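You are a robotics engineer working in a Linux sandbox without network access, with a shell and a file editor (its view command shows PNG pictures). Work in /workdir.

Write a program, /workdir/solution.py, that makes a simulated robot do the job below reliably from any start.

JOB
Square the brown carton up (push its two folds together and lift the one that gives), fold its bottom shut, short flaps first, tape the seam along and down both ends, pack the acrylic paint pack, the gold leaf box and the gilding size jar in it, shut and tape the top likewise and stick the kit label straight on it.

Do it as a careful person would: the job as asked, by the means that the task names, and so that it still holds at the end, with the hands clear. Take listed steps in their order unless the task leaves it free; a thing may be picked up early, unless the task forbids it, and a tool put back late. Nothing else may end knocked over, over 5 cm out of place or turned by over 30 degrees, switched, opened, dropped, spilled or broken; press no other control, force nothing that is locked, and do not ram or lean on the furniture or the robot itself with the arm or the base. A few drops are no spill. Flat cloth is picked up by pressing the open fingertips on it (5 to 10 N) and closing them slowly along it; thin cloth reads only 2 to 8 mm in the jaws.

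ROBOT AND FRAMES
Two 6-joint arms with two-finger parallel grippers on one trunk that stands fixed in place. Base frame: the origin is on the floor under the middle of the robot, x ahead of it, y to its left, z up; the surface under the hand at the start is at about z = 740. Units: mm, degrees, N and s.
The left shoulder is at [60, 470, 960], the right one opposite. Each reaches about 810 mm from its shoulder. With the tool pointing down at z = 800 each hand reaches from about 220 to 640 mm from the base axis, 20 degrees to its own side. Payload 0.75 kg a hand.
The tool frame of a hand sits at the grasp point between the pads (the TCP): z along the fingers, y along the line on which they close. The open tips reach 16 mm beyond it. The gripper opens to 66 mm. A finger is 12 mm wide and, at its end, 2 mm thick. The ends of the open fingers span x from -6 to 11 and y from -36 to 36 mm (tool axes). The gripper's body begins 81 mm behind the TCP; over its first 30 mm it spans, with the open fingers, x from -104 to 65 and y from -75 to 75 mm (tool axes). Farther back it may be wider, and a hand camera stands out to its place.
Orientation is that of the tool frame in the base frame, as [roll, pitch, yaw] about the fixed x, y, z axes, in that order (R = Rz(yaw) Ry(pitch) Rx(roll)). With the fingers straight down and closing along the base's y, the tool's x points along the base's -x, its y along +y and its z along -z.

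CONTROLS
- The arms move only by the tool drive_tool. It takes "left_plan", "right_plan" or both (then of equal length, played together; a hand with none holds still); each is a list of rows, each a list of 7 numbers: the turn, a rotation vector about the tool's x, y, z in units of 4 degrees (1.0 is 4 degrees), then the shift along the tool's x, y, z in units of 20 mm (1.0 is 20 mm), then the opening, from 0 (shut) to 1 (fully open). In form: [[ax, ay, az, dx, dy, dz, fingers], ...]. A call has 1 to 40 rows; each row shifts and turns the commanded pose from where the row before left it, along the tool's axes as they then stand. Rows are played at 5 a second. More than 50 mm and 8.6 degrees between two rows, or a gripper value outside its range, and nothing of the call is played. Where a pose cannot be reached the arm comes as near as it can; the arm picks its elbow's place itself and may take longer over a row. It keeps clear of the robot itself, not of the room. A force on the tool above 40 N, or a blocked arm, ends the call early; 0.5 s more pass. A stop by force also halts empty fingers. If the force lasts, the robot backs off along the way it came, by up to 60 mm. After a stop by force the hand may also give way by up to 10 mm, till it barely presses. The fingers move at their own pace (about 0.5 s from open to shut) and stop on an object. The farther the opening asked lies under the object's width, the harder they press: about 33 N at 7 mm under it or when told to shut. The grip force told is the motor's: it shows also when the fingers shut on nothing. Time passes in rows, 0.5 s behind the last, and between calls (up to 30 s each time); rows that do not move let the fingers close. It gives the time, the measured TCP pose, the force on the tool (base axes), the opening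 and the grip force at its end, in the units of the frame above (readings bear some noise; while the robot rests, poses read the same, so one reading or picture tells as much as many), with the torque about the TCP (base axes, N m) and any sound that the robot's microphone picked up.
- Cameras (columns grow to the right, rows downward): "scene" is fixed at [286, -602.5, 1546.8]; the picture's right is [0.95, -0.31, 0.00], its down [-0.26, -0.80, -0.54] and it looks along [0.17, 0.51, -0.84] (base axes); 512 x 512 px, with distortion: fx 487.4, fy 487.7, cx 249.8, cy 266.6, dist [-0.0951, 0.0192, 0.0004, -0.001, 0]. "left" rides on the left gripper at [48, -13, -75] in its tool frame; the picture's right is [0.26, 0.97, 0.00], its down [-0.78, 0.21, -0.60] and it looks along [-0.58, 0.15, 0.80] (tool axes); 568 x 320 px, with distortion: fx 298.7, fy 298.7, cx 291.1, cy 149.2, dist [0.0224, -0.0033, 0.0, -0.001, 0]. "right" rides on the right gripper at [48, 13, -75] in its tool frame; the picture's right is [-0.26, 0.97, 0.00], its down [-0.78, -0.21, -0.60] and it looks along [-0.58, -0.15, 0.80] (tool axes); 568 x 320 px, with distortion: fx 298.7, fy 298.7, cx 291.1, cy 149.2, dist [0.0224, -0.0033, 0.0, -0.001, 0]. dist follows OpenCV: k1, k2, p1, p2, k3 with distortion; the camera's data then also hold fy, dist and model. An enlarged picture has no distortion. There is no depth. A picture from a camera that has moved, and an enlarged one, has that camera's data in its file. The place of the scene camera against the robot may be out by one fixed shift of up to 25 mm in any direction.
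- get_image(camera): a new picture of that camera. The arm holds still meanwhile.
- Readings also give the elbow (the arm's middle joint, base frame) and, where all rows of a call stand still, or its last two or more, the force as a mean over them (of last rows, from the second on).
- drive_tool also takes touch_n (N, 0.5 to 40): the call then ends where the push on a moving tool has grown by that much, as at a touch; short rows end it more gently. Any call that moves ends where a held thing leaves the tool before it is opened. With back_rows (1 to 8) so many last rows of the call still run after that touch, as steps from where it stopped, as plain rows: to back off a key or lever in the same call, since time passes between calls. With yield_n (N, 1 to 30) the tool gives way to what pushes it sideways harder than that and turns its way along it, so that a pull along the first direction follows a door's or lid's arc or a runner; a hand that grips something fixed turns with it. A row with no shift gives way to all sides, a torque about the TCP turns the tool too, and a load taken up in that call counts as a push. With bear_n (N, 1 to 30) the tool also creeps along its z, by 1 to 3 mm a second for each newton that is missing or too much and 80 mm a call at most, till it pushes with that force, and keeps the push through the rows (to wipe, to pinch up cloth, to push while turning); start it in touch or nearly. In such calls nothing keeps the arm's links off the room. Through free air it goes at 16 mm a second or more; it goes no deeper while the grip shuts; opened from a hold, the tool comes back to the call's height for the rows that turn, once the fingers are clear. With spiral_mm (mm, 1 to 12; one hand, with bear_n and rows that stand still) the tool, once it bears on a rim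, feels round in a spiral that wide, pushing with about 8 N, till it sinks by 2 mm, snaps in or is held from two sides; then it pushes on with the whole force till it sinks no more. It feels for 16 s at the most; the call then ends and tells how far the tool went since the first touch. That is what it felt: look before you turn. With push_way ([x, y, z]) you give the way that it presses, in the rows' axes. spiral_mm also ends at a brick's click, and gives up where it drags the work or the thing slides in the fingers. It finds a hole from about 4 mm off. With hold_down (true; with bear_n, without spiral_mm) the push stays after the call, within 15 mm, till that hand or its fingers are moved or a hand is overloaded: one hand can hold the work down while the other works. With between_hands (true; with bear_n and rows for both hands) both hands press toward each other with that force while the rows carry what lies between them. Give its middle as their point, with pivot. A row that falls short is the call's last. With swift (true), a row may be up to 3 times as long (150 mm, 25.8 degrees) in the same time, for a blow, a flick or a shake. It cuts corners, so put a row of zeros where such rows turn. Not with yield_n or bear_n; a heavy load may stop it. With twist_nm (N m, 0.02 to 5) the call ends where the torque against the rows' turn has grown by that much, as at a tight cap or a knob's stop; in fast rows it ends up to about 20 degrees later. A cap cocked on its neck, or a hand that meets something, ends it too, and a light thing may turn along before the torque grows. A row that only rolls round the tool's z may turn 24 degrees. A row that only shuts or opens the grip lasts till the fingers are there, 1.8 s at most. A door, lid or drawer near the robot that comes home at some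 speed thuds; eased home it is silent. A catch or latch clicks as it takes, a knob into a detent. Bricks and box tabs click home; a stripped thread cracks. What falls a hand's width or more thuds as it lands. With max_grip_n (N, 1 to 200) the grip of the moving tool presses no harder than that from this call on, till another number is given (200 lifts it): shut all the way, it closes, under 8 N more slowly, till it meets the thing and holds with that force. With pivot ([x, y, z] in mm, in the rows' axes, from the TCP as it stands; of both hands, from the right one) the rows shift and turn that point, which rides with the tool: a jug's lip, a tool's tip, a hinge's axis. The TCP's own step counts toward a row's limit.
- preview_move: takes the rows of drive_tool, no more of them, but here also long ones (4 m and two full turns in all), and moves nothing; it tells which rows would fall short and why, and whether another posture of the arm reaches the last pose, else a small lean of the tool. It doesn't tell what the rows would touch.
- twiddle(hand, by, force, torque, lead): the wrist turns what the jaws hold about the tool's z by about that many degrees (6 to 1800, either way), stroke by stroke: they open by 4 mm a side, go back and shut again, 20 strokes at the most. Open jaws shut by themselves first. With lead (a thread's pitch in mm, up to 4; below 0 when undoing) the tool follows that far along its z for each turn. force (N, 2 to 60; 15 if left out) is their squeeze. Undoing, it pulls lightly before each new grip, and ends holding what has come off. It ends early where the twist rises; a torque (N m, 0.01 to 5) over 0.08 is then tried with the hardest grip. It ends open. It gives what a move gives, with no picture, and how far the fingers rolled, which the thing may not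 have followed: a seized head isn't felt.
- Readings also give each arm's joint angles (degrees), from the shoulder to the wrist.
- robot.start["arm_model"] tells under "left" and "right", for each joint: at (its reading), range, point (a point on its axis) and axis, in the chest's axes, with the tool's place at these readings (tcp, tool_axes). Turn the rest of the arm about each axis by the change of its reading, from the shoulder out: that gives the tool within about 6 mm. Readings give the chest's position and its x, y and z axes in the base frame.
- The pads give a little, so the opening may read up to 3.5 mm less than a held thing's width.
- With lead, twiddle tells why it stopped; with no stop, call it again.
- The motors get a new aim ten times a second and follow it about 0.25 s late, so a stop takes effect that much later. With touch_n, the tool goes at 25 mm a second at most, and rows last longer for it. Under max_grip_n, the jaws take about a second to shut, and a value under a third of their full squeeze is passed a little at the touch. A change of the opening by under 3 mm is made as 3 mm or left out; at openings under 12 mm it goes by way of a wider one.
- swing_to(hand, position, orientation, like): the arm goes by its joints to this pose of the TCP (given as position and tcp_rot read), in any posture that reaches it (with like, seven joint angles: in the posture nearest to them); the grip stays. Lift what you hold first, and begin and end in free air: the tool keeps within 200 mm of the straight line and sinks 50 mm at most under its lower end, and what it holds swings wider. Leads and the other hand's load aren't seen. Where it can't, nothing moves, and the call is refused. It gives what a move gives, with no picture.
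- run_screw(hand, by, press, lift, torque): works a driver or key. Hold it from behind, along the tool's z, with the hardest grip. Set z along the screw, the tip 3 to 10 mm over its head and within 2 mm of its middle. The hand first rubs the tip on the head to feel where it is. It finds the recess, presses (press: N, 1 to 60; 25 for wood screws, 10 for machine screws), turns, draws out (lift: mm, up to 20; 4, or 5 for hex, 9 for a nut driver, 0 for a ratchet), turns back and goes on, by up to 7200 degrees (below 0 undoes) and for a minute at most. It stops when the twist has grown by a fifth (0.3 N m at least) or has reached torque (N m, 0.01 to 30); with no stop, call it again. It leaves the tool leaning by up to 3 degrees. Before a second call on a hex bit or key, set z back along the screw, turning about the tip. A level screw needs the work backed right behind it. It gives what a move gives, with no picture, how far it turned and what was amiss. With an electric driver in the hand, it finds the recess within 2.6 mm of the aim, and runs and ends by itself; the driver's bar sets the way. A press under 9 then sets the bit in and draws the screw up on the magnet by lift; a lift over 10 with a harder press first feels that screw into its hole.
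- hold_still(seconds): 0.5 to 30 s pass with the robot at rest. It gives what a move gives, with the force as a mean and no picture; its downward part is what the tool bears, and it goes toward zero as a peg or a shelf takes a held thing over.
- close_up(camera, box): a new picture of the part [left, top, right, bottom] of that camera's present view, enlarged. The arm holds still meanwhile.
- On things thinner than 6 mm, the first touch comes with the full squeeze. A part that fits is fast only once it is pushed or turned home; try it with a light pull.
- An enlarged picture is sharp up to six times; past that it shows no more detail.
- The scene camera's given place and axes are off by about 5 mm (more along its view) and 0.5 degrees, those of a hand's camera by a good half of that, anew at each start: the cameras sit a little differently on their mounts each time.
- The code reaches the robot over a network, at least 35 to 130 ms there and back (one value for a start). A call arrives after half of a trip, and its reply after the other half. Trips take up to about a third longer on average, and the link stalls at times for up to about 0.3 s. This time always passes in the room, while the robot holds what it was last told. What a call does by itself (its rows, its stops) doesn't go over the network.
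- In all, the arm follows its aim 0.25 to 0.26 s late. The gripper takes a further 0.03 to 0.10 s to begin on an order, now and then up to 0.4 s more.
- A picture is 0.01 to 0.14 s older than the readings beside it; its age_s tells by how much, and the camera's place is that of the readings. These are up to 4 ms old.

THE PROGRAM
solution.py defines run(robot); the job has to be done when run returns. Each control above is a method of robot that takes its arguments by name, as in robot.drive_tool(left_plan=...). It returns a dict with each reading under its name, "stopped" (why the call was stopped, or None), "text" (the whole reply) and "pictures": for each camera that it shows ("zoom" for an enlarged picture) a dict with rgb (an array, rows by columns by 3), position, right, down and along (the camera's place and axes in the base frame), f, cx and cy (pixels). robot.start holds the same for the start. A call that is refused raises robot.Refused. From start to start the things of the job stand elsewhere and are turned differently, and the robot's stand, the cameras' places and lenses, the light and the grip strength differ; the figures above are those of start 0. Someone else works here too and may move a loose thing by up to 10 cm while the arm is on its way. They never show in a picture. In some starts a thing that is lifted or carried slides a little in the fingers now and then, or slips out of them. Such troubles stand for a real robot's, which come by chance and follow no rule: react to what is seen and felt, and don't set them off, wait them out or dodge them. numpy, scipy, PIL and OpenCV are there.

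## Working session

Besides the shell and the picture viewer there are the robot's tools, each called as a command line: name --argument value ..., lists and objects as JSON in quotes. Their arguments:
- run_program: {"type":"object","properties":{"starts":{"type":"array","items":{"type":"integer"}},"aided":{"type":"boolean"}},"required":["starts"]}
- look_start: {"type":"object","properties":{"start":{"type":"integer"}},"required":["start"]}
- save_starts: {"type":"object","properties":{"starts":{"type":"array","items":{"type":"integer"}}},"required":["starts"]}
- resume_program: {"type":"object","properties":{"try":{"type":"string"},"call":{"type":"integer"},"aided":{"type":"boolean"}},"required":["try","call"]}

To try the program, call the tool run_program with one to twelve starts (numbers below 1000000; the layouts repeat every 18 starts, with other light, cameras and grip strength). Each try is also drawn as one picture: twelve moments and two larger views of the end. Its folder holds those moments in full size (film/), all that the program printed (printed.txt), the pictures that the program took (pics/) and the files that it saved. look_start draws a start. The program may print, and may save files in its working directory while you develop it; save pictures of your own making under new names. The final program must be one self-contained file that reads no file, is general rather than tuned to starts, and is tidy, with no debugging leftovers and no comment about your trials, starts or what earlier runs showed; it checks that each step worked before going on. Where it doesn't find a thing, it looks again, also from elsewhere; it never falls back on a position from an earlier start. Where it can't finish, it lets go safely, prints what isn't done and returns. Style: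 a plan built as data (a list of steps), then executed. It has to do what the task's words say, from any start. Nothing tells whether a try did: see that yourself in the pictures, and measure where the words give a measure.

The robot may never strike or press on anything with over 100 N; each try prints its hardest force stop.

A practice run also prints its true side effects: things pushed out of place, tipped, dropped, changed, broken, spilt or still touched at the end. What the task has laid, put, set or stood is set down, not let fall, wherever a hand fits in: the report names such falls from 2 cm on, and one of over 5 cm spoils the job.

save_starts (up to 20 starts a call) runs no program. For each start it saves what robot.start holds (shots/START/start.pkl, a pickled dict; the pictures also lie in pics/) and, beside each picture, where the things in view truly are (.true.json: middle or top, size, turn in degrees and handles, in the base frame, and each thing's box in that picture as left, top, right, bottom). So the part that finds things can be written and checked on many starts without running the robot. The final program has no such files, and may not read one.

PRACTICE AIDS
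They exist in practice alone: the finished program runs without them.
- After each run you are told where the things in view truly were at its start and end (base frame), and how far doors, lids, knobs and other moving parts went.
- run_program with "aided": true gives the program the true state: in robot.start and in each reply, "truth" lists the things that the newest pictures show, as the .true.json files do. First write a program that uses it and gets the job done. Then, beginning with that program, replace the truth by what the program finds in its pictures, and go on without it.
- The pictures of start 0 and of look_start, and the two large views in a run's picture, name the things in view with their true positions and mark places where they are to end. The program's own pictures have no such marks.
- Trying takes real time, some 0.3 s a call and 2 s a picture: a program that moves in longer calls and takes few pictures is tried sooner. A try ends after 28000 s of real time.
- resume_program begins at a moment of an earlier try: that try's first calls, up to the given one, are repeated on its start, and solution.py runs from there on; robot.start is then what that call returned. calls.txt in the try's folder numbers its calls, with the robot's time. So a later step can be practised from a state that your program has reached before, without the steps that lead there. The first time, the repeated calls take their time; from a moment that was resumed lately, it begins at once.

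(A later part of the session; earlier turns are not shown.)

```bash
cd /workdir; cat src/s2_arm.py
```

```text
# ---------------------------------------------------------------------------- the arms

TIP, PADS = 16.0, 14.0                          # fingertips beyond the TCP, and beyond the pads' middle
JAWS = 66.0
ELBOW, FOREARM, HAND = vec(59.55, 0, 300), 300.0, 199.8 + TIP
JOINT_LOW, JOINT_HIGH = vec(-175, -104, 2, -175, -105, -175), vec(175, 70, 178, 175, 126, 175)
JOINT_AXIS = (2, 1, 1, 2, 1, 2)
JOINT_SWEEP = vec(9, 9, 7, 3.5, 3.5, 2)         # mm that the arm moves for a degree
SAG = vec(0, .145, .125, .5, .35, 0)            # degrees per N m of the arm's own weight
GIVE = vec(.66, .115, .126, .4, .7, 2.7)        # degrees per N m of load
FRICTION = vec(.18, .65, .4, .12, .12, .25)     # degrees by which a joint trails
MASSES = ((1, .79, (41.7, 0, 210)), (2, .32, (0, 0, 105)), (3, .41, (0, 0, -45)),
          (4, .12, (0, 0, 45)), (5, .85, (-12, 0, 105 - HAND)))

UPPER_ARM_BALLS = np.array([(0, 0, z, 48) for z in range(0, 300, 55)] + [(45, 0, 300, 62)], float)
FOREARM_BALLS = np.array([(0, 0, z, 38) for z in range(50, 280, 45)] + [(0, 0, 300, 45)], float)
PALM_BALLS = np.array(
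    [(x, y, -100, 16) for x in (-16, 16) for y in np.linspace(-61, 61, 7)]
    + [(50, y, -94, 17) for y in (-12, 12)]
    + [(x, y, z, 19) for x, z in ((-86, -116), (-64, -128), (-42, -136)) for y in (-6, 6)]
    + [(0, 0, z, 42) for z in (-140, -175)], float)
FINGER_BALLS = np.array(
    [(x, 2, -2, 3) for x in (-4, 6)] + [(x, 5, -16, 5) for x in (-7, 8)]
    + [(x, 9, -33, 7) for x in (-11, 11)] + [(x, 12, -50, 9) for x in (-14, 0, 14)]
    + [(x, 16, -72, 12) for x in (-16, 0, 16)], float)


@dataclass
class Load:
    """What a hand holds, in the hand's frame."""
    balls: np.ndarray = field(default_factory=lambda: np.zeros((0, 4)))
    weight: float = 0.0
    centre: np.ndarray = field(default_factory=NOWHERE.copy)
    contact: np.ndarray = field(default_factory=NOWHERE.copy)    # where pushes act


class Arm:
    """Kinematics of one arm, and the orders that bring its soft joints to where they are wanted.

    A row is six true joint angles, the opening of the jaws and the force to push with.
    """

    def __init__(self, name):
        self.name = name
        self.side = 1 if name == "left" else -1
        self.shoulder = vec(60, 470 * self.side, 960)
        self.sense = vec(-self.side, 1, 1, -self.side, 1, -self.side)
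        self.offsets = np.zeros(6)      # true joint angles less those read
        self.read = np.zeros(6)
        self.width = JAWS
        self.row = np.zeros(10)         # the row last aimed at
        self.ordered = np.zeros(6)      # the joint angles last ordered for it
        self.trail = np.zeros(6)        # which way each joint went last
        self.trim = np.zeros(6)
        self.load = Load()

    @property
    def joints(self):
        return self.read + self.offsets

    @property
    def pose(self):
        return self.hand(self.joints)

    @property
    def target(self):
        return self.hand(self.row[:6])

    @property
    def miss(self):
        """From where the hand is to where it is aimed."""
        return origin(self.target) - origin(self.pose)

    @property
    def push(self):
        return self.row[7:]

    @property
    def is_free(self):
        return not self.push.any() and not self.load.weight

    def links(self, joints):
        """The frame behind each joint; the last is the hand's."""
        steps = (shift(*self.shoulder), shift(), shift(*ELBOW), shift(z=FOREARM), shift(),
                 shift(z=HAND))
        frames, frame = [], np.eye(4)
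        for i, step in enumerate(steps):
            frame = frame @ step @ spin(JOINT_AXIS[i], self.sense[i] * joints[..., i])
            frames.append(frame)
        return np.stack(frames, -3)

    def hand(self, joints):
        return self.links(joints)[..., 5, :, :]

    def axes(self, links):
        return np.stack([self.sense[i] * links[..., i, :3, a]
                         for i, a in enumerate(JOINT_AXIS)], -2)

    def solve(self, poses):
        """Joint angles for the poses, wrist bent forward and wrist flipped; NaN out of reach."""
        reach = origin(poses) - HAND * poses[..., :3, 2] - self.shoulder
        span, upper = np.linalg.norm(reach, axis=-1), np.linalg.norm(ELBOW)
        crank = np.degrees(math.atan2(ELBOW[0], ELBOW[2]))
        with np.errstate(invalid="ignore"):
            bend = np.arccos((span ** 2 - upper ** 2 - FOREARM ** 2) / (2 * upper * FOREARM))
            rise = np.arccos((upper ** 2 + span ** 2 - FOREARM ** 2) / (2 * upper * span))
        waist = azimuth(reach.T)
        lean = np.degrees(np.arccos(reach[..., 2] / span) - rise) - crank
        elbow = np.degrees(bend) + crank
        wrist = np.swapaxes(rot_z(waist) @ rot_y(lean + elbow), -1, -2) @ poses
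        joints = self.sense * np.stack([
            waist, lean, elbow, azimuth(wrist[..., :2, 2].T),
            np.degrees(np.arccos(np.clip(wrist[..., 2, 2], -1, 1))),
            azimuth((wrist[..., 2, :2] * (-1, 1)).T)], -1)
        return np.stack([joints, wrap(joints * (1, 1, 1, 1, -1, 1) + (0, 0, 0, 180, 0, 180))])

    def follow(self, poses, start):
        """Joint angles along a row of poses, each nearest to the one before."""
        path = []
        for pair in np.swapaxes(self.solve(poses), 0, 1):
            steps = wrap(pair - start)
            start = start + steps[np.argmin(np.abs(steps).sum(1))]
            path.append(start)

    def balls(self, joints, grip, load=None):
        """The arm as balls: upper arm first, then forearm and palm, then fingers, then the load."""
        links = self.links(joints)
        parts = [place_balls(links[..., link, :, :], balls) for link, balls in
                 ((1, UPPER_ARM_BALLS), (2, FOREARM_BALLS), (5, PALM_BALLS))]
        opened = shift() + np.multiply.outer(grip * JAWS / 2, shift(y=1) - shift())
        parts += [place_balls(links[..., 5, :, :] @ np.diag([1, side, 1, 1]) @ opened, FINGER_BALLS)
                  for side in (1, -1)]
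        parts.append(place_balls(links[..., 5, :, :], (load or self.load).balls))
        return np.concatenate(parts, -2)

    def body(self, load=None):
        return self.balls(self.joints, self.width / JAWS, load)

    def torques(self, links, point, force):
        arms = (point[..., None, :] - origin(links)) / 1000
        return (np.cross(self.axes(links), arms) * force[..., None, :]).sum(-1)

    def orders_for(self, rows):
        """Joint angles to order for the rows, allowing for weight, friction, load and push."""
        joints, links = rows[:, :6], self.links(rows[:, :6])
        trails = []
        for step in np.diff(joints, axis=0, prepend=self.row[None, :6]):
            self.trail = np.clip(self.trail + step / .15, -1, 1)
            trails.append(self.trail)
        self.row = rows[-1].copy()

        def torques(link, point, force):
            return self.torques(links, place(links[:, link], [point])[:, 0], force)

        weight = sum(torques(link, point, 9.81 * mass * Z) * (np.arange(6) <= link)
                     for link, mass, point in MASSES)
        load = (torques(5, self.load.contact, rows[:, 7:])
                + torques(5, self.load.centre, self.load.weight * Z))
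        return joints - self.offsets + SAG * weight + GIVE * load + FRICTION * trails + self.trim

    def take_reading(self, reply):
        self.width = reply[self.name + "_gripper_width"]
        self.read = np.delete(reply[self.name + "_joint angles"], 2)
        pose = shift(*reply[self.name + "_position"])
        pose[:3, :3] = Rotation.from_euler(
            "xyz", reply[self.name + "_tcp_rot"], degrees=True).as_matrix()
        finer = self.follow((pose @ shift(z=TIP))[None], self.read)[0]
        if np.abs(finer - self.read).max() < .3:
            self.read = finer

    def start_afresh(self):
        """Take the place where the arm stands as its aim."""
        self.row = np.r_[self.joints, self.row[6], NOWHERE]
        self.ordered = self.read.copy()
        self.trim = np.zeros(6)


# ---------------------------------------------------------------------------- tracks and routes

FIRST_FOREARM_BALL = len(UPPER_ARM_BALLS)
FIRST_FINGER_BALL = FIRST_FOREARM_BALL + len(FOREARM_BALLS) + len(PALM_BALLS)
AMPLE = 12.0            # degrees or mm to spare that count as plenty
ROUTE_GAP, IN_THE_WAY = 22.0, 13.0
AT_A_PINCH = -2.0       # the least to spare for a move that has to follow on one already made
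BENT = 11.0             # least bend of the wrist at which it follows rows well


class Key(NamedTuple):
    """A pose for a hand to go to, with its opening and push there and the speed on the way."""
    pose: np.ndarray
    grip: float
    push: np.ndarray = NOWHERE
    pace: float = 20.0      # mm a row
    rows: int = 1           # rows at the least


class Leg(NamedTuple):
    name: str
    arm: Arm
    stretches: list         # for each key, the rows from the key before up to it

    def reversed(self):
        return self._replace(stretches=[rows[::-1] for rows in self.stretches[::-1]])


class Track:
    """A hand's way through named legs of keys, solved for the joints.

    `spare` is the least that the way keeps from joint limits and from obstacles.
    """

    def __init__(self, arm, legs, room, start=None, load=None):
        self.arm, self.load, self.spans = arm, load or Load(), {}
        last = next(iter(legs.values()))[0]
        if start is not None:
            last = Key(arm.hand(start[:6]), start[6], start[7:])
        poses, extras = [last.pose], [np.r_[last.grip, last.push]]
        for name, keys in legs.items():
            self.spans[name] = []
            for key in keys:
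                step = invert(last.pose) @ key.pose
                count = math.ceil(max(key.rows, np.linalg.norm(origin(step)) / key.pace,
                                      np.linalg.norm(turn_of(step)) / 5))
                shares = np.arange(1, count + 1) / count
                self.spans[name].append(slice(len(poses) - 1, len(poses) + count))
                poses.extend(blend(last.pose, key.pose, shares))
                extras.extend(extras[-1] + np.outer(shares, np.r_[key.grip, key.push] - extras[-1]))
                last = key
        self.rows, self.spare = None, -math.inf
        poses = np.array(poses)
        both = arm.solve(poses)
        if np.isnan(both).any():
            return
        paths = [arm.follow(poses, first) for first in (both[:, 0] if start is None else [start[:6]])]
        path = max(paths, key=lambda p: min(joint_spare(p), AMPLE) - np.abs(p[:, 3]).mean() / 90)
        self.rows, self.spare = np.hstack([path, extras]), min(joint_spare(path), AMPLE)
        if self.spare > AT_A_PINCH:
            self.spare = min(self.spare, leeway(room.gaps(self.balls()).min()))

    def balls(self):
        return self.arm.balls(self.rows[:, :6], self.rows[:, 6], self.load)

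    def shifted(self, offset):
        """The same track, a little to one side; what keeps its shape is the way of the load's contact."""
        links = self.arm.links(self.rows[:, :6])
        spot, axes = place(links[:, 5], [self.load.contact]), self.arm.axes(links)
        slopes = np.concatenate([np.radians(np.cross(axes, spot - origin(links))), axes], -1)
        track = copy(self)
        track.rows = self.rows.copy()
        track.rows[:, :6] += np.linalg.solve(slopes @ np.swapaxes(slopes, 1, 2) + np.eye(6) / 50,
                                             slopes[..., :3] @ offset[:, None])[..., 0]
        return track

    def __getitem__(self, name):
        return Leg(name, self.arm, [self.rows[span] for span in self.spans[name]])


def joint_spare(path):
    """Degrees to spare to joint limits, to the stretched elbow and to a straight or whirling wrist."""
    whirl = np.abs(np.diff(path, axis=0)).max(initial=0)
    return min((path - JOINT_LOW).min() - 3, (JOINT_HIGH - path).min() - 3,
               path[:, 2].min() - 22, np.abs(path[:, 4]).min() - 5, 35 - whirl)


def leeway(gap):
    """What a gap leaves to spare. The balls are roomy, so a slight overlap will do at a pinch."""
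    return max(gap - 3, (gap + 4) / 8) if gap > -4 else gap + 4


def best_of(options, spare=lambda option: option.spare, patience=20):
    """The first option with plenty to spare, else the one with most. Once a fair one is found, only
    so many more are tried."""
    best, most = None, -math.inf
    for option in options:
        value = spare(option)
        if best is None or value > most + min(.5, abs(most) / 10):
            best, most = option, value
        patience -= most > 4.5
        if most >= AMPLE - .5 or patience < 0:
            break
    return best


def first_fair(options, spare=lambda option: option.spare):
    """The first option with a fair amount to spare, else the one with most."""
    return best_of(options, lambda option: min(3 * spare(option), AMPLE))


def resample(rows, count):
    """`count` rows evenly along the given ones, less the first."""
    at = np.linspace(0, len(rows) - 1, count + 1)[1:]
    return np.column_stack([np.interp(at, np.arange(len(rows)), column) for column in rows.T])


def sweep(joints):
    return np.linalg.norm(joints * JOINT_SWEEP, axis=-1)


def find_route(arm, goal, free_gap):
    """Waypoints in joint space from the arm's aim to the goal; `free_gap` rates joint angles."""
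    ends = np.array([arm.row[:6], goal])
    end_gaps = np.minimum(free_gap(ends), ROUTE_GAP)

    def is_free(a, b):
        line = np.linspace(a, b, 2 + int(sweep(b - a) / 20))
        needed = (end_gaps[:, None] - 3 + sweep(line - ends[:, None]) / 10).min(0)
        return (free_gap(line) >= np.minimum(needed, ROUTE_GAP)).all()

    def usable(nodes):
        nodes = [n for n in nodes if joint_spare(n[None]) > 0]
        return [n for n in nodes if free_gap(n[None])[0] > ROUTE_GAP]

    nodes = list(ends) + usable(
        arm.follow((shift(z=up) @ arm.hand(end) @ back(away))[None], end)[0]
        for end in ends for up, away in ((0, 60), (60, 0), (60, 60), (140, 0), (140, 90), (240, 40)))
    verdicts, dice = {}, np.random.default_rng(0)
    for _ in range(8):
        costs = sweep(np.array(nodes)[:, None] - np.array(nodes)) + 100
        while True:
            for (i, j), free in verdicts.items():
                if not free:
                    costs[i, j] = costs[j, i] = 0
            _, before = dijkstra(costs, indices=1, return_predecessors=True)
            if before[0] < 0:
                break
            way = [0]
            while way[-1] != 1:
                way.append(before[way[-1]])
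            for edge in zip(way, way[1:]):
                if edge not in verdicts:
                    verdicts[edge] = is_free(nodes[edge[0]], nodes[edge[1]])
                if not verdicts[edge]:
                    break
            else:
                return [nodes[i] for i in way]
        shares = np.clip(dice.uniform(-.5, 1.5, (16, 6)), 0, 1)
        extra = ends[0] + shares * (ends[1] - ends[0]) + dice.normal(0, 15, (16, 6))
        extra[:, 1:3] = dice.uniform((-55, 50), (15, 125), (16, 2))
        nodes += usable(extra)
    raise NoWay(f"the {arm.name} arm finds no free way")


# ---------------------------------------------------------------------------- driving

class Rig:
    """Both arms of the robot, driven in true joint angles."""

    def __init__(self, robot):
        self.robot = robot
        self.left, self.right = self.arms = Arm("left"), Arm("right")
        self.note(robot.start)
        for arm in self.arms:
            arm.row[6] = min(arm.width / JAWS, 1)
            arm.start_afresh()

    def other(self, arm):
        return self.right if arm is self.left else self.left

    def note(self, reply):
        for arm in self.arms:
            if arm.name + "_position" in reply:
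                arm.take_reading(reply)
        return reply

    def call(self, control, **arguments):
        try:
            return self.note(getattr(self.robot, control)(**arguments))
        except self.robot.Refused as refusal:
            raise Refusal(f"{control} was refused: {refusal}") from None

    def wait(self, seconds):
        self.call("hold_still", seconds=seconds)

    def drive(self, rows, **options):
        """Play rows, given as {arm: rows}; steps too long for the robot are divided."""
        orders = {}
        for arm, own in rows.items():
            first = np.r_[arm.ordered, arm.row[6]]
            orders[arm] = np.vstack([first, np.c_[arm.orders_for(own), own[:, 6]]])
            arm.ordered = orders[arm][-1, :6]
        sizes = [np.abs(tool_steps(arm, own)) for arm, own in orders.items()]
        parts = np.ceil(np.max([np.maximum(np.linalg.norm(s[:, :3], axis=1) / 2,
                                           np.linalg.norm(s[:, 3:], axis=1) / 2.3)
                                for s in sizes], 0) + 1e-9).astype(int)
        plans = {}
        for arm, own in orders.items():
            own = np.vstack([own[:1]] + [resample(own[i:i + 2], n) for i, n in enumerate(parts)])
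            plans[arm.name + "_plan"] = np.c_[tool_steps(arm, own), own[1:, 6].clip(0, 1)].tolist()
        for i in range(0, parts.sum(), 40):
            reply = self.call("drive_tool", **{k: p[i:i + 40] for k, p in plans.items()}, **options)
            check_stop(reply, rows)

    def play(self, *legs, **options):
        """Drive the arms through their legs, key by key in step with each other."""
        rows = {leg.arm: [] for leg in legs}
        for stretches in zip(*(leg.stretches for leg in legs)):
            count = max(map(len, stretches)) - 1
            for leg, stretch in zip(legs, stretches):
                rows[leg.arm].extend(resample(stretch, count))
        self.drive({arm: np.array(own) for arm, own in rows.items()}, **options)

    def settle(self, *arms, within=1.0):
        """Trim the orders till the hands stand at their aims, apart from the way they push."""
        for _ in range(4):
            errors = {}
            for arm in arms:
                miss, push = arm.miss, arm.push
                held_off = push * (miss @ push) / (push @ push + 1e-9)
                if np.linalg.norm(miss - held_off) > within:
                    wanted = arm.follow((shift(*-held_off) @ arm.target)[None], arm.row[:6])[0]
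                    errors[arm] = np.clip(np.nan_to_num(wanted - arm.joints), -3, 3)
            if not errors:
                return
            for arm, error in errors.items():
                arm.trim = arm.trim + error
                arm.trail = np.clip(arm.trail + error / .15, -1, 1)
            self.drive({arm: arm.row[None] for arm in errors})

    def swing(self, arm, joints):
        """Go to joint angles near by as an absolute order, which also sets the wrist's posture."""
        row, ordered = arm.row, arm.orders_for(np.r_[joints, arm.row[6], NOWHERE][None])[0]
        pose = arm.hand(ordered) @ back(TIP)
        angles = Rotation.from_matrix(pose[:3, :3]).as_euler("xyz", degrees=True)
        try:
            reply = self.call("swing_to", hand=arm.name, position=origin(pose).tolist(),
                              orientation=angles.tolist(), like=np.insert(ordered, 2, 0).tolist())
        except Refusal:
            arm.row = row
            raise
        arm.ordered = ordered
        check_stop(reply, [arm])

    def travel(self, arm, goal, room, grip=None):
        """Bring an arm to joint angles on a way that is clear of the room and the other arm."""
        grip = arm.row[6] if grip is None else grip
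        other, widest = self.other(arm).body(), max(grip, arm.width / JAWS)

        def free_gap(joints):
            balls = arm.balls(joints, widest)
            return np.minimum(room.gaps(balls, strict=True), ball_gaps(balls, other) - 10)

        arm.trim = np.zeros(6)
        for index, stretch in enumerate(split_route(find_route(arm, goal, free_gap))):
            if index:
                with suppress(Refusal):
                    self.swing(arm, stretch[0])
            path = np.vstack([eased(a, b) for a, b in zip([arm.row[:6]] + stretch[1:], stretch[1:])])
            grips = np.linspace(arm.row[6], grip, len(path) + 1)[1:]
            self.drive({arm: np.c_[path, grips, np.zeros((len(path), 3))]})
            if sweep(arm.joints - stretch[-1]) > 40:
                self.swing(arm, stretch[-1])


def check_stop(reply, arms):
    if reply["stopped"]:
        for arm in arms:
            arm.start_afresh()
        raise Trouble(f"a move was stopped: {reply['stopped']}")


def split_route(route):
    """Rows get stuck where the wrist is straight, so leave gaps there for swings."""
    stretches = [[route[0]]]
    for a, b in zip(route, route[1:]):
        if a[4] * b[4] < 0:
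            shares = np.clip((a[4] - np.sign(a[4]) * vec(BENT, -BENT)) / (a[4] - b[4]), 0, 1)
            stretches[-1].append(a + shares[0] * (b - a))
            stretches.append([a + shares[1] * (b - a)])
        stretches[-1].append(b)
    return stretches


def eased(a, b):
    """Joint angles from one set to the other, starting and ending slowly."""
    count = 2 + int(max(sweep(b - a) / 32, np.abs(b - a)[3:].sum() / 8))
    shares = np.arange(1, count + 1) / count
    return a + np.outer(shares - sin(360 * shares) / 12, b - a)


def tool_steps(arm, orders):
    """The robot's rows, less the opening, that lead from each set of joint angles to the next."""
    poses = arm.hand(orders[:, :6]) @ back(TIP)
    steps = invert(poses[:-1]) @ poses[1:]
    return np.c_[turn_of(steps) / 4, origin(steps) / 20]
```

```bash
cd /workdir; sed -n 1,560p src/s5_steps.py
```

```text
# ---------------------------------------------------------------------------- shared moves

class Grasp(NamedTuple):
    """How a hand holds a thing."""
    arm: Arm
    pose: np.ndarray    # of the hand, in the thing's frame
    width: float
    opening: float      # with which the hand comes to the thing
    squeeze: float
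    load: Load

    @property
    def holds(self):
        return self.arm.width > self.width - 4


class Job:
    """The robot at work, with what it knows and what it holds."""

    def __init__(self, robot):
        self.rig = Rig(robot)
        self.scene = Scene()
        self.eyes = Eyes(self.rig, self.scene)
        self.left, self.right = self.rig.arms
        self.held = None        # a thing in hand, the grasp, and the pose it was taken from
        self.homes = {}         # where things that have slipped were taken from
        self.holds_flaps = False    # which spring open when they are let go
        self.retries = 0        # of the present step

    def begin(self, *tracks):
        """Bring the arms to the starts of their tracks."""
        for track in tracks:
            self.rig.travel(track.arm, track.rows[0, :6], self.scene.room(), track.rows[0, 6])

    def play(self, name, *tracks, **options):
        self.rig.play(*(track[name] for track in tracks), **options)

    def close_in(self, *tracks):
        self.play("near", *tracks)
        self.rig.settle(*(track.arm for track in tracks))

    def approach(self, *tracks):
        self.begin(*tracks)
        self.close_in(*tracks)

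    def reach(self, thing, plan, what, hands=2):
        """Plan a move, clear its way and bring the hands of its first tracks close to the thing;
        all over again if the thing then turns out to be elsewhere."""
        for attempt in range(6):
            move = feasible(plan(), what)
            if move.cartons and make_way(self, move):
                continue
            tracks = move.tracks[:hands]
            idle = self.rig.other(tracks[0].arm)
            if idle.is_free and ball_gaps(tracks[0].balls(), idle.body()).min() < (40 if hands == 2 else 150):
                self.eyes.rest(idle, origin(thing.pose))
            self.begin(*tracks)
            if self.eyes.confirm(thing, 2, attempt):
                self.close_in(*tracks)
                if self.eyes.confirm(thing, 5, attempt):
                    return move
                self.rig.play(*(track["near"].reversed() for track in tracks))
            self.eyes.find(thing)
        raise Trouble(f"the {thing.name} does not stay in one place")

    def pick_up(self, thing, grasp, track):
        arm = grasp.arm
        self.play("in", track)
        require(np.linalg.norm(arm.miss) < 8, f"the hand does not get round the {thing.name}")
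        self.play("shut", track, max_grip_n=grasp.squeeze)
        require(abs(arm.width - grasp.width) < 4, f"the jaws have missed the {thing.name}")
        self.held = thing, grasp, self.homes.pop(thing.name, arm.target @ invert(grasp.pose))
        arm.load, thing.pose = grasp.load, None
        self.play("lift", track)
        self.check_hold()

    def check_hold(self):
        thing, grasp, _ = self.held
        require(grasp.holds, f"the {thing.name} has slipped")

    def set_down(self, track):
        """Set down the thing in hand; returns its pose."""
        _, grasp, _ = self.held
        self.approach(track)
        self.check_hold()
        self.play("down", track)
        pose = grasp.arm.target @ invert(grasp.pose)
        self.held, grasp.arm.load = None, Load()
        self.play("open", track)
        self.play("leave", track)
        return pose

    def put_back(self):
        thing, grasp, home = self.held
        tracks = (put_track(grasp, shift(*aside) @ home, self.scene.room())
                  for aside in itertools.product((0, -20, 20), repeat=2))
        track = first_fair(tracks, lambda each: AMPLE if each.spare > 0 else each.spare)
        pose = self.set_down(feasible(track, f"put the {thing.name} back", AT_A_PINCH))
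        thing.pose = shift(*(origin(pose) - origin(home))[:2]) @ home

    def draw_back(self, arm):
        """Ease the hand's push, open it a little if it is empty, and take it up and back."""
        grip = arm.row[6] if arm.load.weight else min(1, (arm.width + 12) / JAWS)
        ways = ((50, 0), (40, 40), (0, 50), (0, 0))
        if not arm.load.weight and arm.row[6] == 0:
            ways = ((10, 60), (0, 40)) + ways
        legs = ({"away": [Key(arm.target, grip, rows=4), Key(shift(z=up) @ arm.target @ back(out), grip)]}
                for up, out in ways)
        self.play("away", feasible(best_track(arm, legs, Room([]), start=arm.row), "draw back"))

    def notice_loss(self):
        """If the thing in hand is gone, expect it under the hand; returns it if that is on the table."""
        if not self.held or self.held[1].holds:
            return None
        (thing, grasp, home), carton = self.held, self.scene.carton
        thing.pose = shift(*(origin(grasp.arm.pose) - origin(home @ grasp.pose))[:2]) @ home
        self.held, self.homes[thing.name], grasp.arm.load = None, home, Load()
        if isinstance(thing, Item) and carton.stands_on_bottom and carton.is_under(origin(thing.pose)):
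            return thing.settle_in(carton, thing.pose)
        return thing

    def let_go(self):
        """Put back what is in hand, free both hands, and look for what has slipped."""
        lost = None
        for arm in (self.right, self.left):
            for _ in range(3):
                lost = self.notice_loss() or lost
                with suppress(Trouble):
                    self.draw_back(arm)
                    if self.held and self.held[1].arm is arm:
                        self.put_back()
                    break
        if self.holds_flaps:
            self.scene.carton, self.holds_flaps = self.scene.carton.sprung(), False
        if lost:
            self.eyes.find(lost)


class Move(NamedTuple):
    """Tracks for the hands, and the shapes that the carton goes through meanwhile."""
    tracks: tuple
    cartons: tuple = ()
    limit: float = AMPLE
    grasp: Grasp = None
    cramps: Callable = None     # tells of an item whether it would be hard to get at afterwards

    @property
    def spare(self):
        return min([self.limit] + [track.spare for track in self.tracks])

    def carton_balls(self):
        return np.array([as_balls(np.vstack([panel.dots(25) for panel in carton.boxes()]))
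                         for carton in self.cartons])

    def heeding(self, room):
        """The move, rated also by how near the carton comes to the things in the room."""
        if self.spare <= 0:
            return self
        balls = self.carton_balls()
        gap = gaps(balls, room.boxes)
        return self._replace(limit=min(self.limit, leeway(gap.min() + max(0, AMPLE - gap[0]) + 2),
                                       room.loose_gaps(balls[1:] if len(balls) > 1 else balls).min() - 3))

    def touches(self, item):
        balls = [track.balls() for track in self.tracks] + [self.carton_balls()] * bool(self.cartons)
        return (min(gaps(each, [item.box()]).min() for each in balls) < IN_THE_WAY
                or bool(self.cramps and self.cramps(item)))


def best_track(arm, variants, room, **how):
    return best_of(Track(arm, legs, room, **how) for legs in variants)


def feasible(option, what, least=0.0):
    require(option is not None and option.spare > least, f"no room or reach to {what}")
    return option


def pick_track(grasp, poses, room, lift=80):
    """The best way to take a thing from above, as if it had one of these poses."""
    def legs(pose):
        def key(opening, up=0, **how):
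            return Key(shift(z=up) @ pose @ grasp.pose, opening, **how)

        return {"near": [key(grasp.opening, 90), key(grasp.opening, 40)], "in": [key(grasp.opening, pace=10)],
                "shut": [key(0), key(0, rows=7)], "lift": [key(0, lift, pace=15)]}

    return best_track(grasp.arm, map(legs, poses), room)


def put_track(grasp, pose, room, clear=80):
    def key(opening, up=0, **how):
        return Key(shift(z=up) @ pose @ grasp.pose, opening, **how)

    held, loose = grasp.width / JAWS, min(1, (grasp.width + 10) / JAWS)
    legs = {"near": [key(held, clear), key(held, 14)], "down": [key(held, 1, pace=4)],
            "open": [key(loose, rows=3)], "leave": [key(loose, clear + 10, pace=15)]}
    track = Track(grasp.arm, legs, room, load=grasp.load)
    if track.rows is not None:
        track.rows[:track.spans["down"][-1].stop, 6] = 0
    return track


def work_room(scene):
    """The obstacles for work on the carton."""
    return Room(scene.boxes(scene.carton, *scene.items), [item.box() for item in scene.loose_items()])


def make_way(job, *moves):
    """Set aside the loose items that lie in the way of these moves; tells if there were any."""
    for count in range(2 * len(job.scene.items)):
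        blocking = [item for item in job.scene.loose_items() if any(m.touches(item) for m in moves)]
        if not blocking:
            return count > 0
        set_aside(job, blocking, moves)
    raise Trouble("things remain in the way")


# ---------------------------------------------------------------------------- moving the carton

class Hold(NamedTuple):
    """A hand on the carton: its pose (or one for each stage), opening and push in the carton's frame."""
    pose: np.ndarray
    grip: float
    push: np.ndarray
    friction: float = 0.0       # that the hand has to overcome on the way
    give: float = 0.0           # how far the carton yields before the hand holds it


def carrying(hold, way):
    """A hand that takes the carton along by pressing on it."""
    hands, pushes = way @ hold.pose, way[:, :3, :3] @ hold.push

    def key(stage, gap=0, lift=0, pressed=0, pull=NOWHERE, **how):
        return Key(shift(*(lift * Z - gap * unit(pushes[stage]))) @ hands[stage], hold.grip,
                   pressed * pushes[stage] + pull, **how)

    steps = np.diff(origin(hands), axis=0)
    pulls = hold.friction * steps / (np.linalg.norm(steps, axis=1, keepdims=True) + .1)
    return {"near": [key(0, hold.give + 30, 40), key(0, hold.give + 15)],
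            "take": [key(0, pace=6), key(0, pressed=1, rows=3)],
            "move": [key(stage, pressed=1, pull=pull, pace=12) for stage, pull in enumerate(pulls, 1)]
            + [key(-1, pressed=1)],
            "leave": [key(-1, rows=3), key(-1, hold.give + 15, pace=15), key(-1, hold.give + 30, 40)]}


def carry_move(job, carton, way, left_ways, right_ways):
    """The best of each hand's ways to take the carton through the poses of `way`."""
    room = work_room(job.scene)
    move = Move((), tuple(replace(carton, pose=pose) for pose in way)).heeding(room)
    for arm, variants in ((job.left, left_ways), (job.right, right_ways)):
        if move.spare > 0:
            move = move._replace(tracks=move.tracks + (best_track(arm, variants, room),))
    return move


def carry(job, move, pinched):
    job.play("take", *move.tracks, max_grip_n=HARDEST)
    if pinched:
        check_pinch(*job.rig.arms)
    job.play("move", *move.tracks)
    job.rig.settle(*job.rig.arms, within=2.5)
    job.scene.carton = move.cartons[-1].upright()
    job.play("leave", *move.tracks)


def level_ways(first, last):
    """Ways along the table from one pose to the other; the turn and the sideways shift each come
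    all along, late or early."""
    shares = np.linspace(0, 1, 9)
    timings = [timing.clip(0, 1) for timing in (shares, (shares - .4) / .6, shares / .6)]
    for sideways, turned in itertools.product(timings, timings):
        way = blend(first, last, turned)
        way[:, :3, 3] = origin(first) + np.c_[shares, sideways, shares] * (origin(last) - origin(first))
        yield way


def drag_move(job, carton, goal):
    """Both hands press the lying carton flat and take it along."""
    flat, give = Carton.lying(carton.base, FLAT), WIDTH * sin(carton.shear - FLAT)

    def ways(side, spots, way):
        for (dip, toward), (x, y) in itertools.product(((58, 70), (50, 50), (50, 90), (38, 65)), spots):
            hand = invert(flat.pose) @ flat.base @ shift(x, y, 14) @ aim(-side * toward, dip)
            yield carrying(Hold(hand, 0, -14 * Y, 6, give), way)

    return best_of(carry_move(job, flat, way, ways(1, ((-20, 50), (-90, 50), (-90, -30), (-100, 80)), way),
                              ways(-1, ((-20, -190), (-90, -190)), way))
                   for way in level_ways(flat.pose, goal.pose))


def tow_move(job, carton, goal):
    """Each hand sets a long flap of the open carton upright and draws it along the table."""
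    def legs(side, style, way):
        wall = NEAR if side > 0 else FAR
        first, last = carton.flaps[0, wall], goal.flaps[0, wall]

        def key(pose, angle, grip=0, out=0, **how):
            return Key(flap_grip(pose, side, angle, *style) @ back(out), grip, **how)

        start, end = way[0], way[-1]
        bends = np.r_[np.linspace(first, last + (last - first) * .8, 8), last]
        return {"near": [key(start, first, .6, 55), key(start, first, .6, 35)],
                "take": [key(start, first, .6, pace=10), key(start, first), key(start, first, rows=5)],
                "move": [key(start, angle, rows=3) for angle in bends]
                + [key(pose, last, pace=12) for pose in way[1:]],
                "leave": [key(end, last, .5, rows=3), key(end, last, .5, 55)]}

    return best_of(carry_move(job, goal, way, *([legs(side, style, way) for style in FLAP_STYLES]
                                                for side in (1, -1)))
                   for way in level_ways(carton.pose, goal.pose))


def lift_move(job, carton, goal):
    """Both hands squeeze the short walls, lift the carton and set it down as the goal has it."""
    start, end = carton.pose, goal.pose
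    swivel = wrap(heading(end) - heading(start))
    tip = turn_of(invert(rot_z(swivel) @ start) @ end)[0]
    shares = np.linspace(0, 1, 9)
    poses = rot_z(shares * swivel) @ start @ rot_x(shares * tip)
    poses[:, :3, 3] = origin(blend(start, end, np.minimum(2 * shares, 1)))
    poses[:, 2, 3] = TABLE + 180 if abs(tip) > 45 else start[2, 3] + 20
    ups = [pose[2, :3].round() for pose in (start, end)]
    spot = np.clip(ups[0] + ups[1], -1, 1) * (0, 24, 28)
    left = math.copysign(1, start[1, 0])
    way = np.array([start, *poses, end])

    def ways(side):
        level = shift(*(spot + side * (LENGTH / 2 + 6) * X)) @ aim(90 + 90 * side, 0)
        for *leans, roll in itertools.product((0, 16, -16), (0, 16, -16), (0, 180)):
            hands = level @ rot_y(np.interp(np.r_[0, shares, 1], (0, 1), leans)) @ rot_z(roll)
            yield carrying(Hold(hands, .72, -side * 14 * X), way)

    return carry_move(job, carton, way, ways(left), ways(-left))


def relocate(job, mover, goals, work, what):
    """Bring the carton to the first of the goals that leaves room for `work`."""
    def option(goal):
        planned = work(job, goal.upright())
        if planned.spare <= 0:
            return planned, planned
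        move = mover(job, job.scene.carton, goal)
        return move._replace(limit=min(move.limit, planned.spare)), planned

    move, planned = best_of(map(option, goals), lambda pair: pair[0].spare)
    make_way(job, feasible(move, what), planned)
    goal = move.cartons[-1]
    move = job.reach(job.scene.carton, lambda: mover(job, job.scene.carton, goal), what)
    carry(job, move, pinched=mover is tow_move)


def turning_places(scene):
    nearest = max(355, scene.near_edge + 55)
    return [(x, y, toward) for toward in (90, 102) for x in (nearest, nearest + 25)
            for y in (-100, -60, -140, -20, -180)]


def sealing_places(scene):
    nearest = max(370, scene.near_edge + 62)
    return [(x, y, toward) for toward in (124, 122, 126, 120, 128) for x in (nearest, nearest + 15)
            for y in (-145, -130, -160)]


def packing_places(scene):
    nearest = max(335, scene.near_edge + 55)
    return [(x, y, toward) for x in (nearest, nearest + 20) for y in (-20, 10, -50, 40) for toward in (90, 102)]


def tip_move(job, carton, places):
    return best_of(lift_move(job, carton, carton.tipped().moved_to(*p)) for p in places)


def set_carton(job, standing, places, work):
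    """Set the carton down at one of the places, standing or lying as asked. If that takes a quarter
    turn, its top goes away from the robot."""
    carton = job.scene.carton
    turned = carton if carton.stands == standing else carton.tipped()
    relocate(job, lift_move, [turned.moved_to(*p) for p in places(job.scene)], work, "turn the carton")


def standing_move(job, carton):
    return tip_move(job, carton, packing_places(job.scene)[:6])


# ---------------------------------------------------------------------------- squaring up

OVERBEND = 132.0
PRISING = ((82, 29), (88, 34), (76, 39))    # the finger's slope and its squeeze, try by try
GAPING = 15.0       # angle between the walls from which the jaws fit round the raised fold
# Angles between the walls as the carton is opened, each with its share of the squeeze.
OPENING = {"squeeze": ((FLAT, .15), (FLAT, .5), (FLAT, 1)),
           "lift": ((5, 1), (10, 1), (18, .75), (30, .48)),
           "open": ((42, .27), (54, .15), (66, .11), (66, .11)),
           "ease": ((54, .08), (42, .04), (30, 0), (22, 0))}
STRADDLE = 30.0     # how far from the fold a fingertip presses on the top wall


def backing_legs(carton, stages, roll):
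    """A fingertip on the table backs the left fold, with a push for each angle between the walls."""
    base = carton.base

    def key(angle=carton.shear, push=0, press=5, off=0, up=0, **how):
        dip = 54 - max(0, angle - 40) * .17
        return Key(base @ shift(0, LENGTH / 2 + 1 + off, 1.5 + up) @ aim(-80, dip, roll), 0,
                   -push * base[:3, 1] - press * Z, **how)

    last = list(stages.values())[-1][-1][0]
    return {"near": [key(press=0, off=20, up=60), key(press=0, off=16, up=13)],
            "down": [key(press=0, off=6, rows=4), key(off=6, rows=2)],
            "touch": [key(rows=4)],
            **{name: [key(*stage, rows=2) for stage in own] for name, own in stages.items()},
            "leave": [key(last, press=0, off=off, up=up, rows=2) for off, up in ((8, 0), (20, 40), (20, 90))]
            if last < 45 else
            [key(last, press=0), key(last, press=0, off=60, up=60), key(40, press=0, off=130, up=170)]}


def prising_legs(carton, stages, dip, roll):
    """A fingertip feels for the table and lifts the right fold. The finger stands so steeply that its
    back meets the upper layer of card and cannot ride over it."""
    base = carton.base

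    def key(angle=carton.shear, push=0, press=0, off=0, up=0, **how):
        low = np.interp(angle, (11, 30), (-2.2, 2))
        spot = shift(0, -LENGTH / 2 - 2 - off - WIDTH * cos(angle), low + WIDTH * sin(angle) + up)
        return Key(base @ spot @ aim(80, np.interp(angle, (11, 45), (dip, 54)), roll), 0,
                   push * base[:3, 1] - press * Z, **how)

    last = stages["ease"][-1][0]
    return {"near": [key(FLAT, off=20, up=60), key(FLAT, off=20, up=12)],
            "down": [key(FLAT, off=18, up=-3, rows=4), key(FLAT, press=3, off=18, up=-3, rows=2)],
            "touch": [key(off=-1, rows=8)],
            **{name: [key(*stage, rows=3) for stage in own] for name, own in stages.items()},
            "leave": [key(last, off=16, rows=3), key(last, off=30, up=40), key(last, off=30, up=90)]}


def straddling_legs(carton, rise, dip, roll):
    """The open jaws straddle the raised fold, push it upright and press it over."""
    base = carton.base

    def key(angle, push=0, press=0, wider=0, out=0, rows=3):
        slope = np.interp(angle, (70, OVERBEND), (dip, max(dip, 64)))
        wedge = max(angle, slope)
        width = min(JAWS, (STRADDLE * sin(wedge) + CARD * (1 + cos(wedge))) / cos(wedge - slope))
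        spot = shift(0, STRADDLE - LENGTH / 2 - WIDTH * cos(angle) - width / 2 * sin(slope),
                     2 * CARD + WIDTH * sin(angle) - width / 2 * cos(slope))
        return Key(base @ spot @ aim(82, slope, roll) @ back(out), min(1, (width + wider) / JAWS),
                   push * base[:3, 1] - press * Z, rows=rows)

    first = carton.shear
    return {"near": [key(first, wider=20, out=out, rows=1) for out in (70, 40)],
            "down": [key(first, wider=20), key(first, wider=20, rows=1)],
            "touch": [key(first)],
            "lift": [key(angle, push, 2) for angle, push in rise],
            "hold": [key(88, 3, 22)],
            "bend": [key(angle, 0, press) for angle, press in ((100, 20), (110, 15), (120, 9), (OVERBEND, 4))],
            "leave": [key(angle, rows=2) for angle in range(124, 85, -9)]
            + [key(88, wider=12, out=15), key(88, wider=12, out=70)]}


def shearing_move(job, carton, widest, stages, ways):
    """The left hand backs the carton while the right one shears it in the best of the ways."""
    room = work_room(job.scene)
    cartons = tuple(Carton.lying(carton.base, angle) for angle in np.linspace(carton.shear, widest, 6))
    move = Move((), cartons).heeding(room)
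    if move.spare <= 0:
        return move
    backs = (backing_legs(carton, stages, roll) for roll in (80, -100))
    return move._replace(tracks=(best_track(job.left, backs, room), best_track(job.right, ways, room)))


def opening_move(job, carton):
    dip, squeeze = PRISING[job.retries % len(PRISING)]
    stages = {name: [(max(angle, carton.shear), share * squeeze) for angle, share in own]
              for name, own in OPENING.items()}
    return shearing_move(job, carton, 66, stages, (prising_legs(carton, stages, dip, roll) for roll in (-80, 100)))


def square_move(job, carton):
    rise = [(angle, 3) for angle in np.linspace(carton.shear, 88, 7)[1:]]
    return shearing_move(job, carton, OVERBEND, {"lift": rise},
                         (straddling_legs(carton, rise, dip, roll) for dip in (54, 64) for roll in (-90, 90)))


def erecting_move(job, carton):
    """All that it still takes to open the carton, square it and stand it up, to rate the place."""
    move = opening_move(job, carton) if carton.shear < GAPING else Move(())
    if move.spare > 0:
        squaring = square_move(job, Carton.lying(carton.base, max(carton.shear, 22)))
        move = Move(move.tracks + squaring.tracks, squaring.cartons, squaring.limit)
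    if move.spare > 0:
        stood = tip_move(job, Carton.lying(carton.base, 90), sealing_places(job.scene)[:2])
        move = move._replace(limit=min(move.limit, stood.spare))
    return move


def lay_carton_ready(job):
    nearest = max(335, job.scene.near_edge + 75)
    places = sorted(itertools.product(nearest + vec(0, 20, 40, 60), range(-260, -19, 10),
                                      range(-24, 25, 12)),
                    key=lambda p: math.hypot(p[0] - 385, p[1] + 125, 4 * p[2]))
    relocate(job, drag_move, [Carton.lying(shift(x, y, TABLE) @ rot_z(a), FLAT) for x, y, a in places],
             erecting_move, "square the carton")


def open_carton(job):
    """Push the two folds together and lift the right one, which gives."""
    carton, rig = job.scene.carton, job.rig

    def span():
        return np.linalg.norm(origin(job.left.pose) - origin(job.right.pose))

    if carton.shear >= GAPING:
        return
    left, right = job.reach(carton, lambda: opening_move(job, carton), "open the carton").tracks
    job.play("down", left, right)
    right = right.shifted(-job.right.miss * Z)
    job.play("touch", left, right)
    across = carton.base[:3, 1]
    left, right = (track.shifted(-(track.arm.miss @ across) * across) for track in (left, right))
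    job.play("squeeze", left, right)
    require(all(arm.miss @ unit(arm.push) > -10 for arm in rig.arms), "a finger has slipped off its fold")
    flat = span()
    job.play("lift", left, right)
    if span() > flat - 6:
        for name in ("lift", "squeeze"):
            rig.play(left[name].reversed(), right[name].reversed())
        raise Trouble("the fold does not give")
    job.play("open", left, right)
    job.scene.carton = Carton.lying(carton.base, 25)
    rig.wait(2)
    job.play("ease", left, right)
    job.play("leave", left, right)


def square_carton(job):
    """The walls spring back, so they are bent well past square."""
    carton = job.scene.carton
    left, right = job.reach(carton, lambda: square_move(job, carton), "square the carton").tracks
    for name in ("down", "touch", "lift"):
        job.play(name, left, right)
    job.scene.carton = Carton.lying(carton.base, 90)
    job.play("hold", right)
    job.play("leave", left)
    job.play("bend", right)
    job.rig.wait(8)
    job.play("leave", right)


# ---------------------------------------------------------------------------- flaps

SHORT_REST = 76.0
HARDEST = 200       # squeeze


def short_flap_move(job, carton):
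    """Each hand pushes its short flap in and well past flat, so that it stays nearly flat."""
    way = ((15, 60, 0), (30, 60, 1), (45, 60, 2), (60, 58, 2), (75, 55, 3),
           (90, 52, 3), (105, 48, 4), (120, 44, 4), (130, 42, 5))
```

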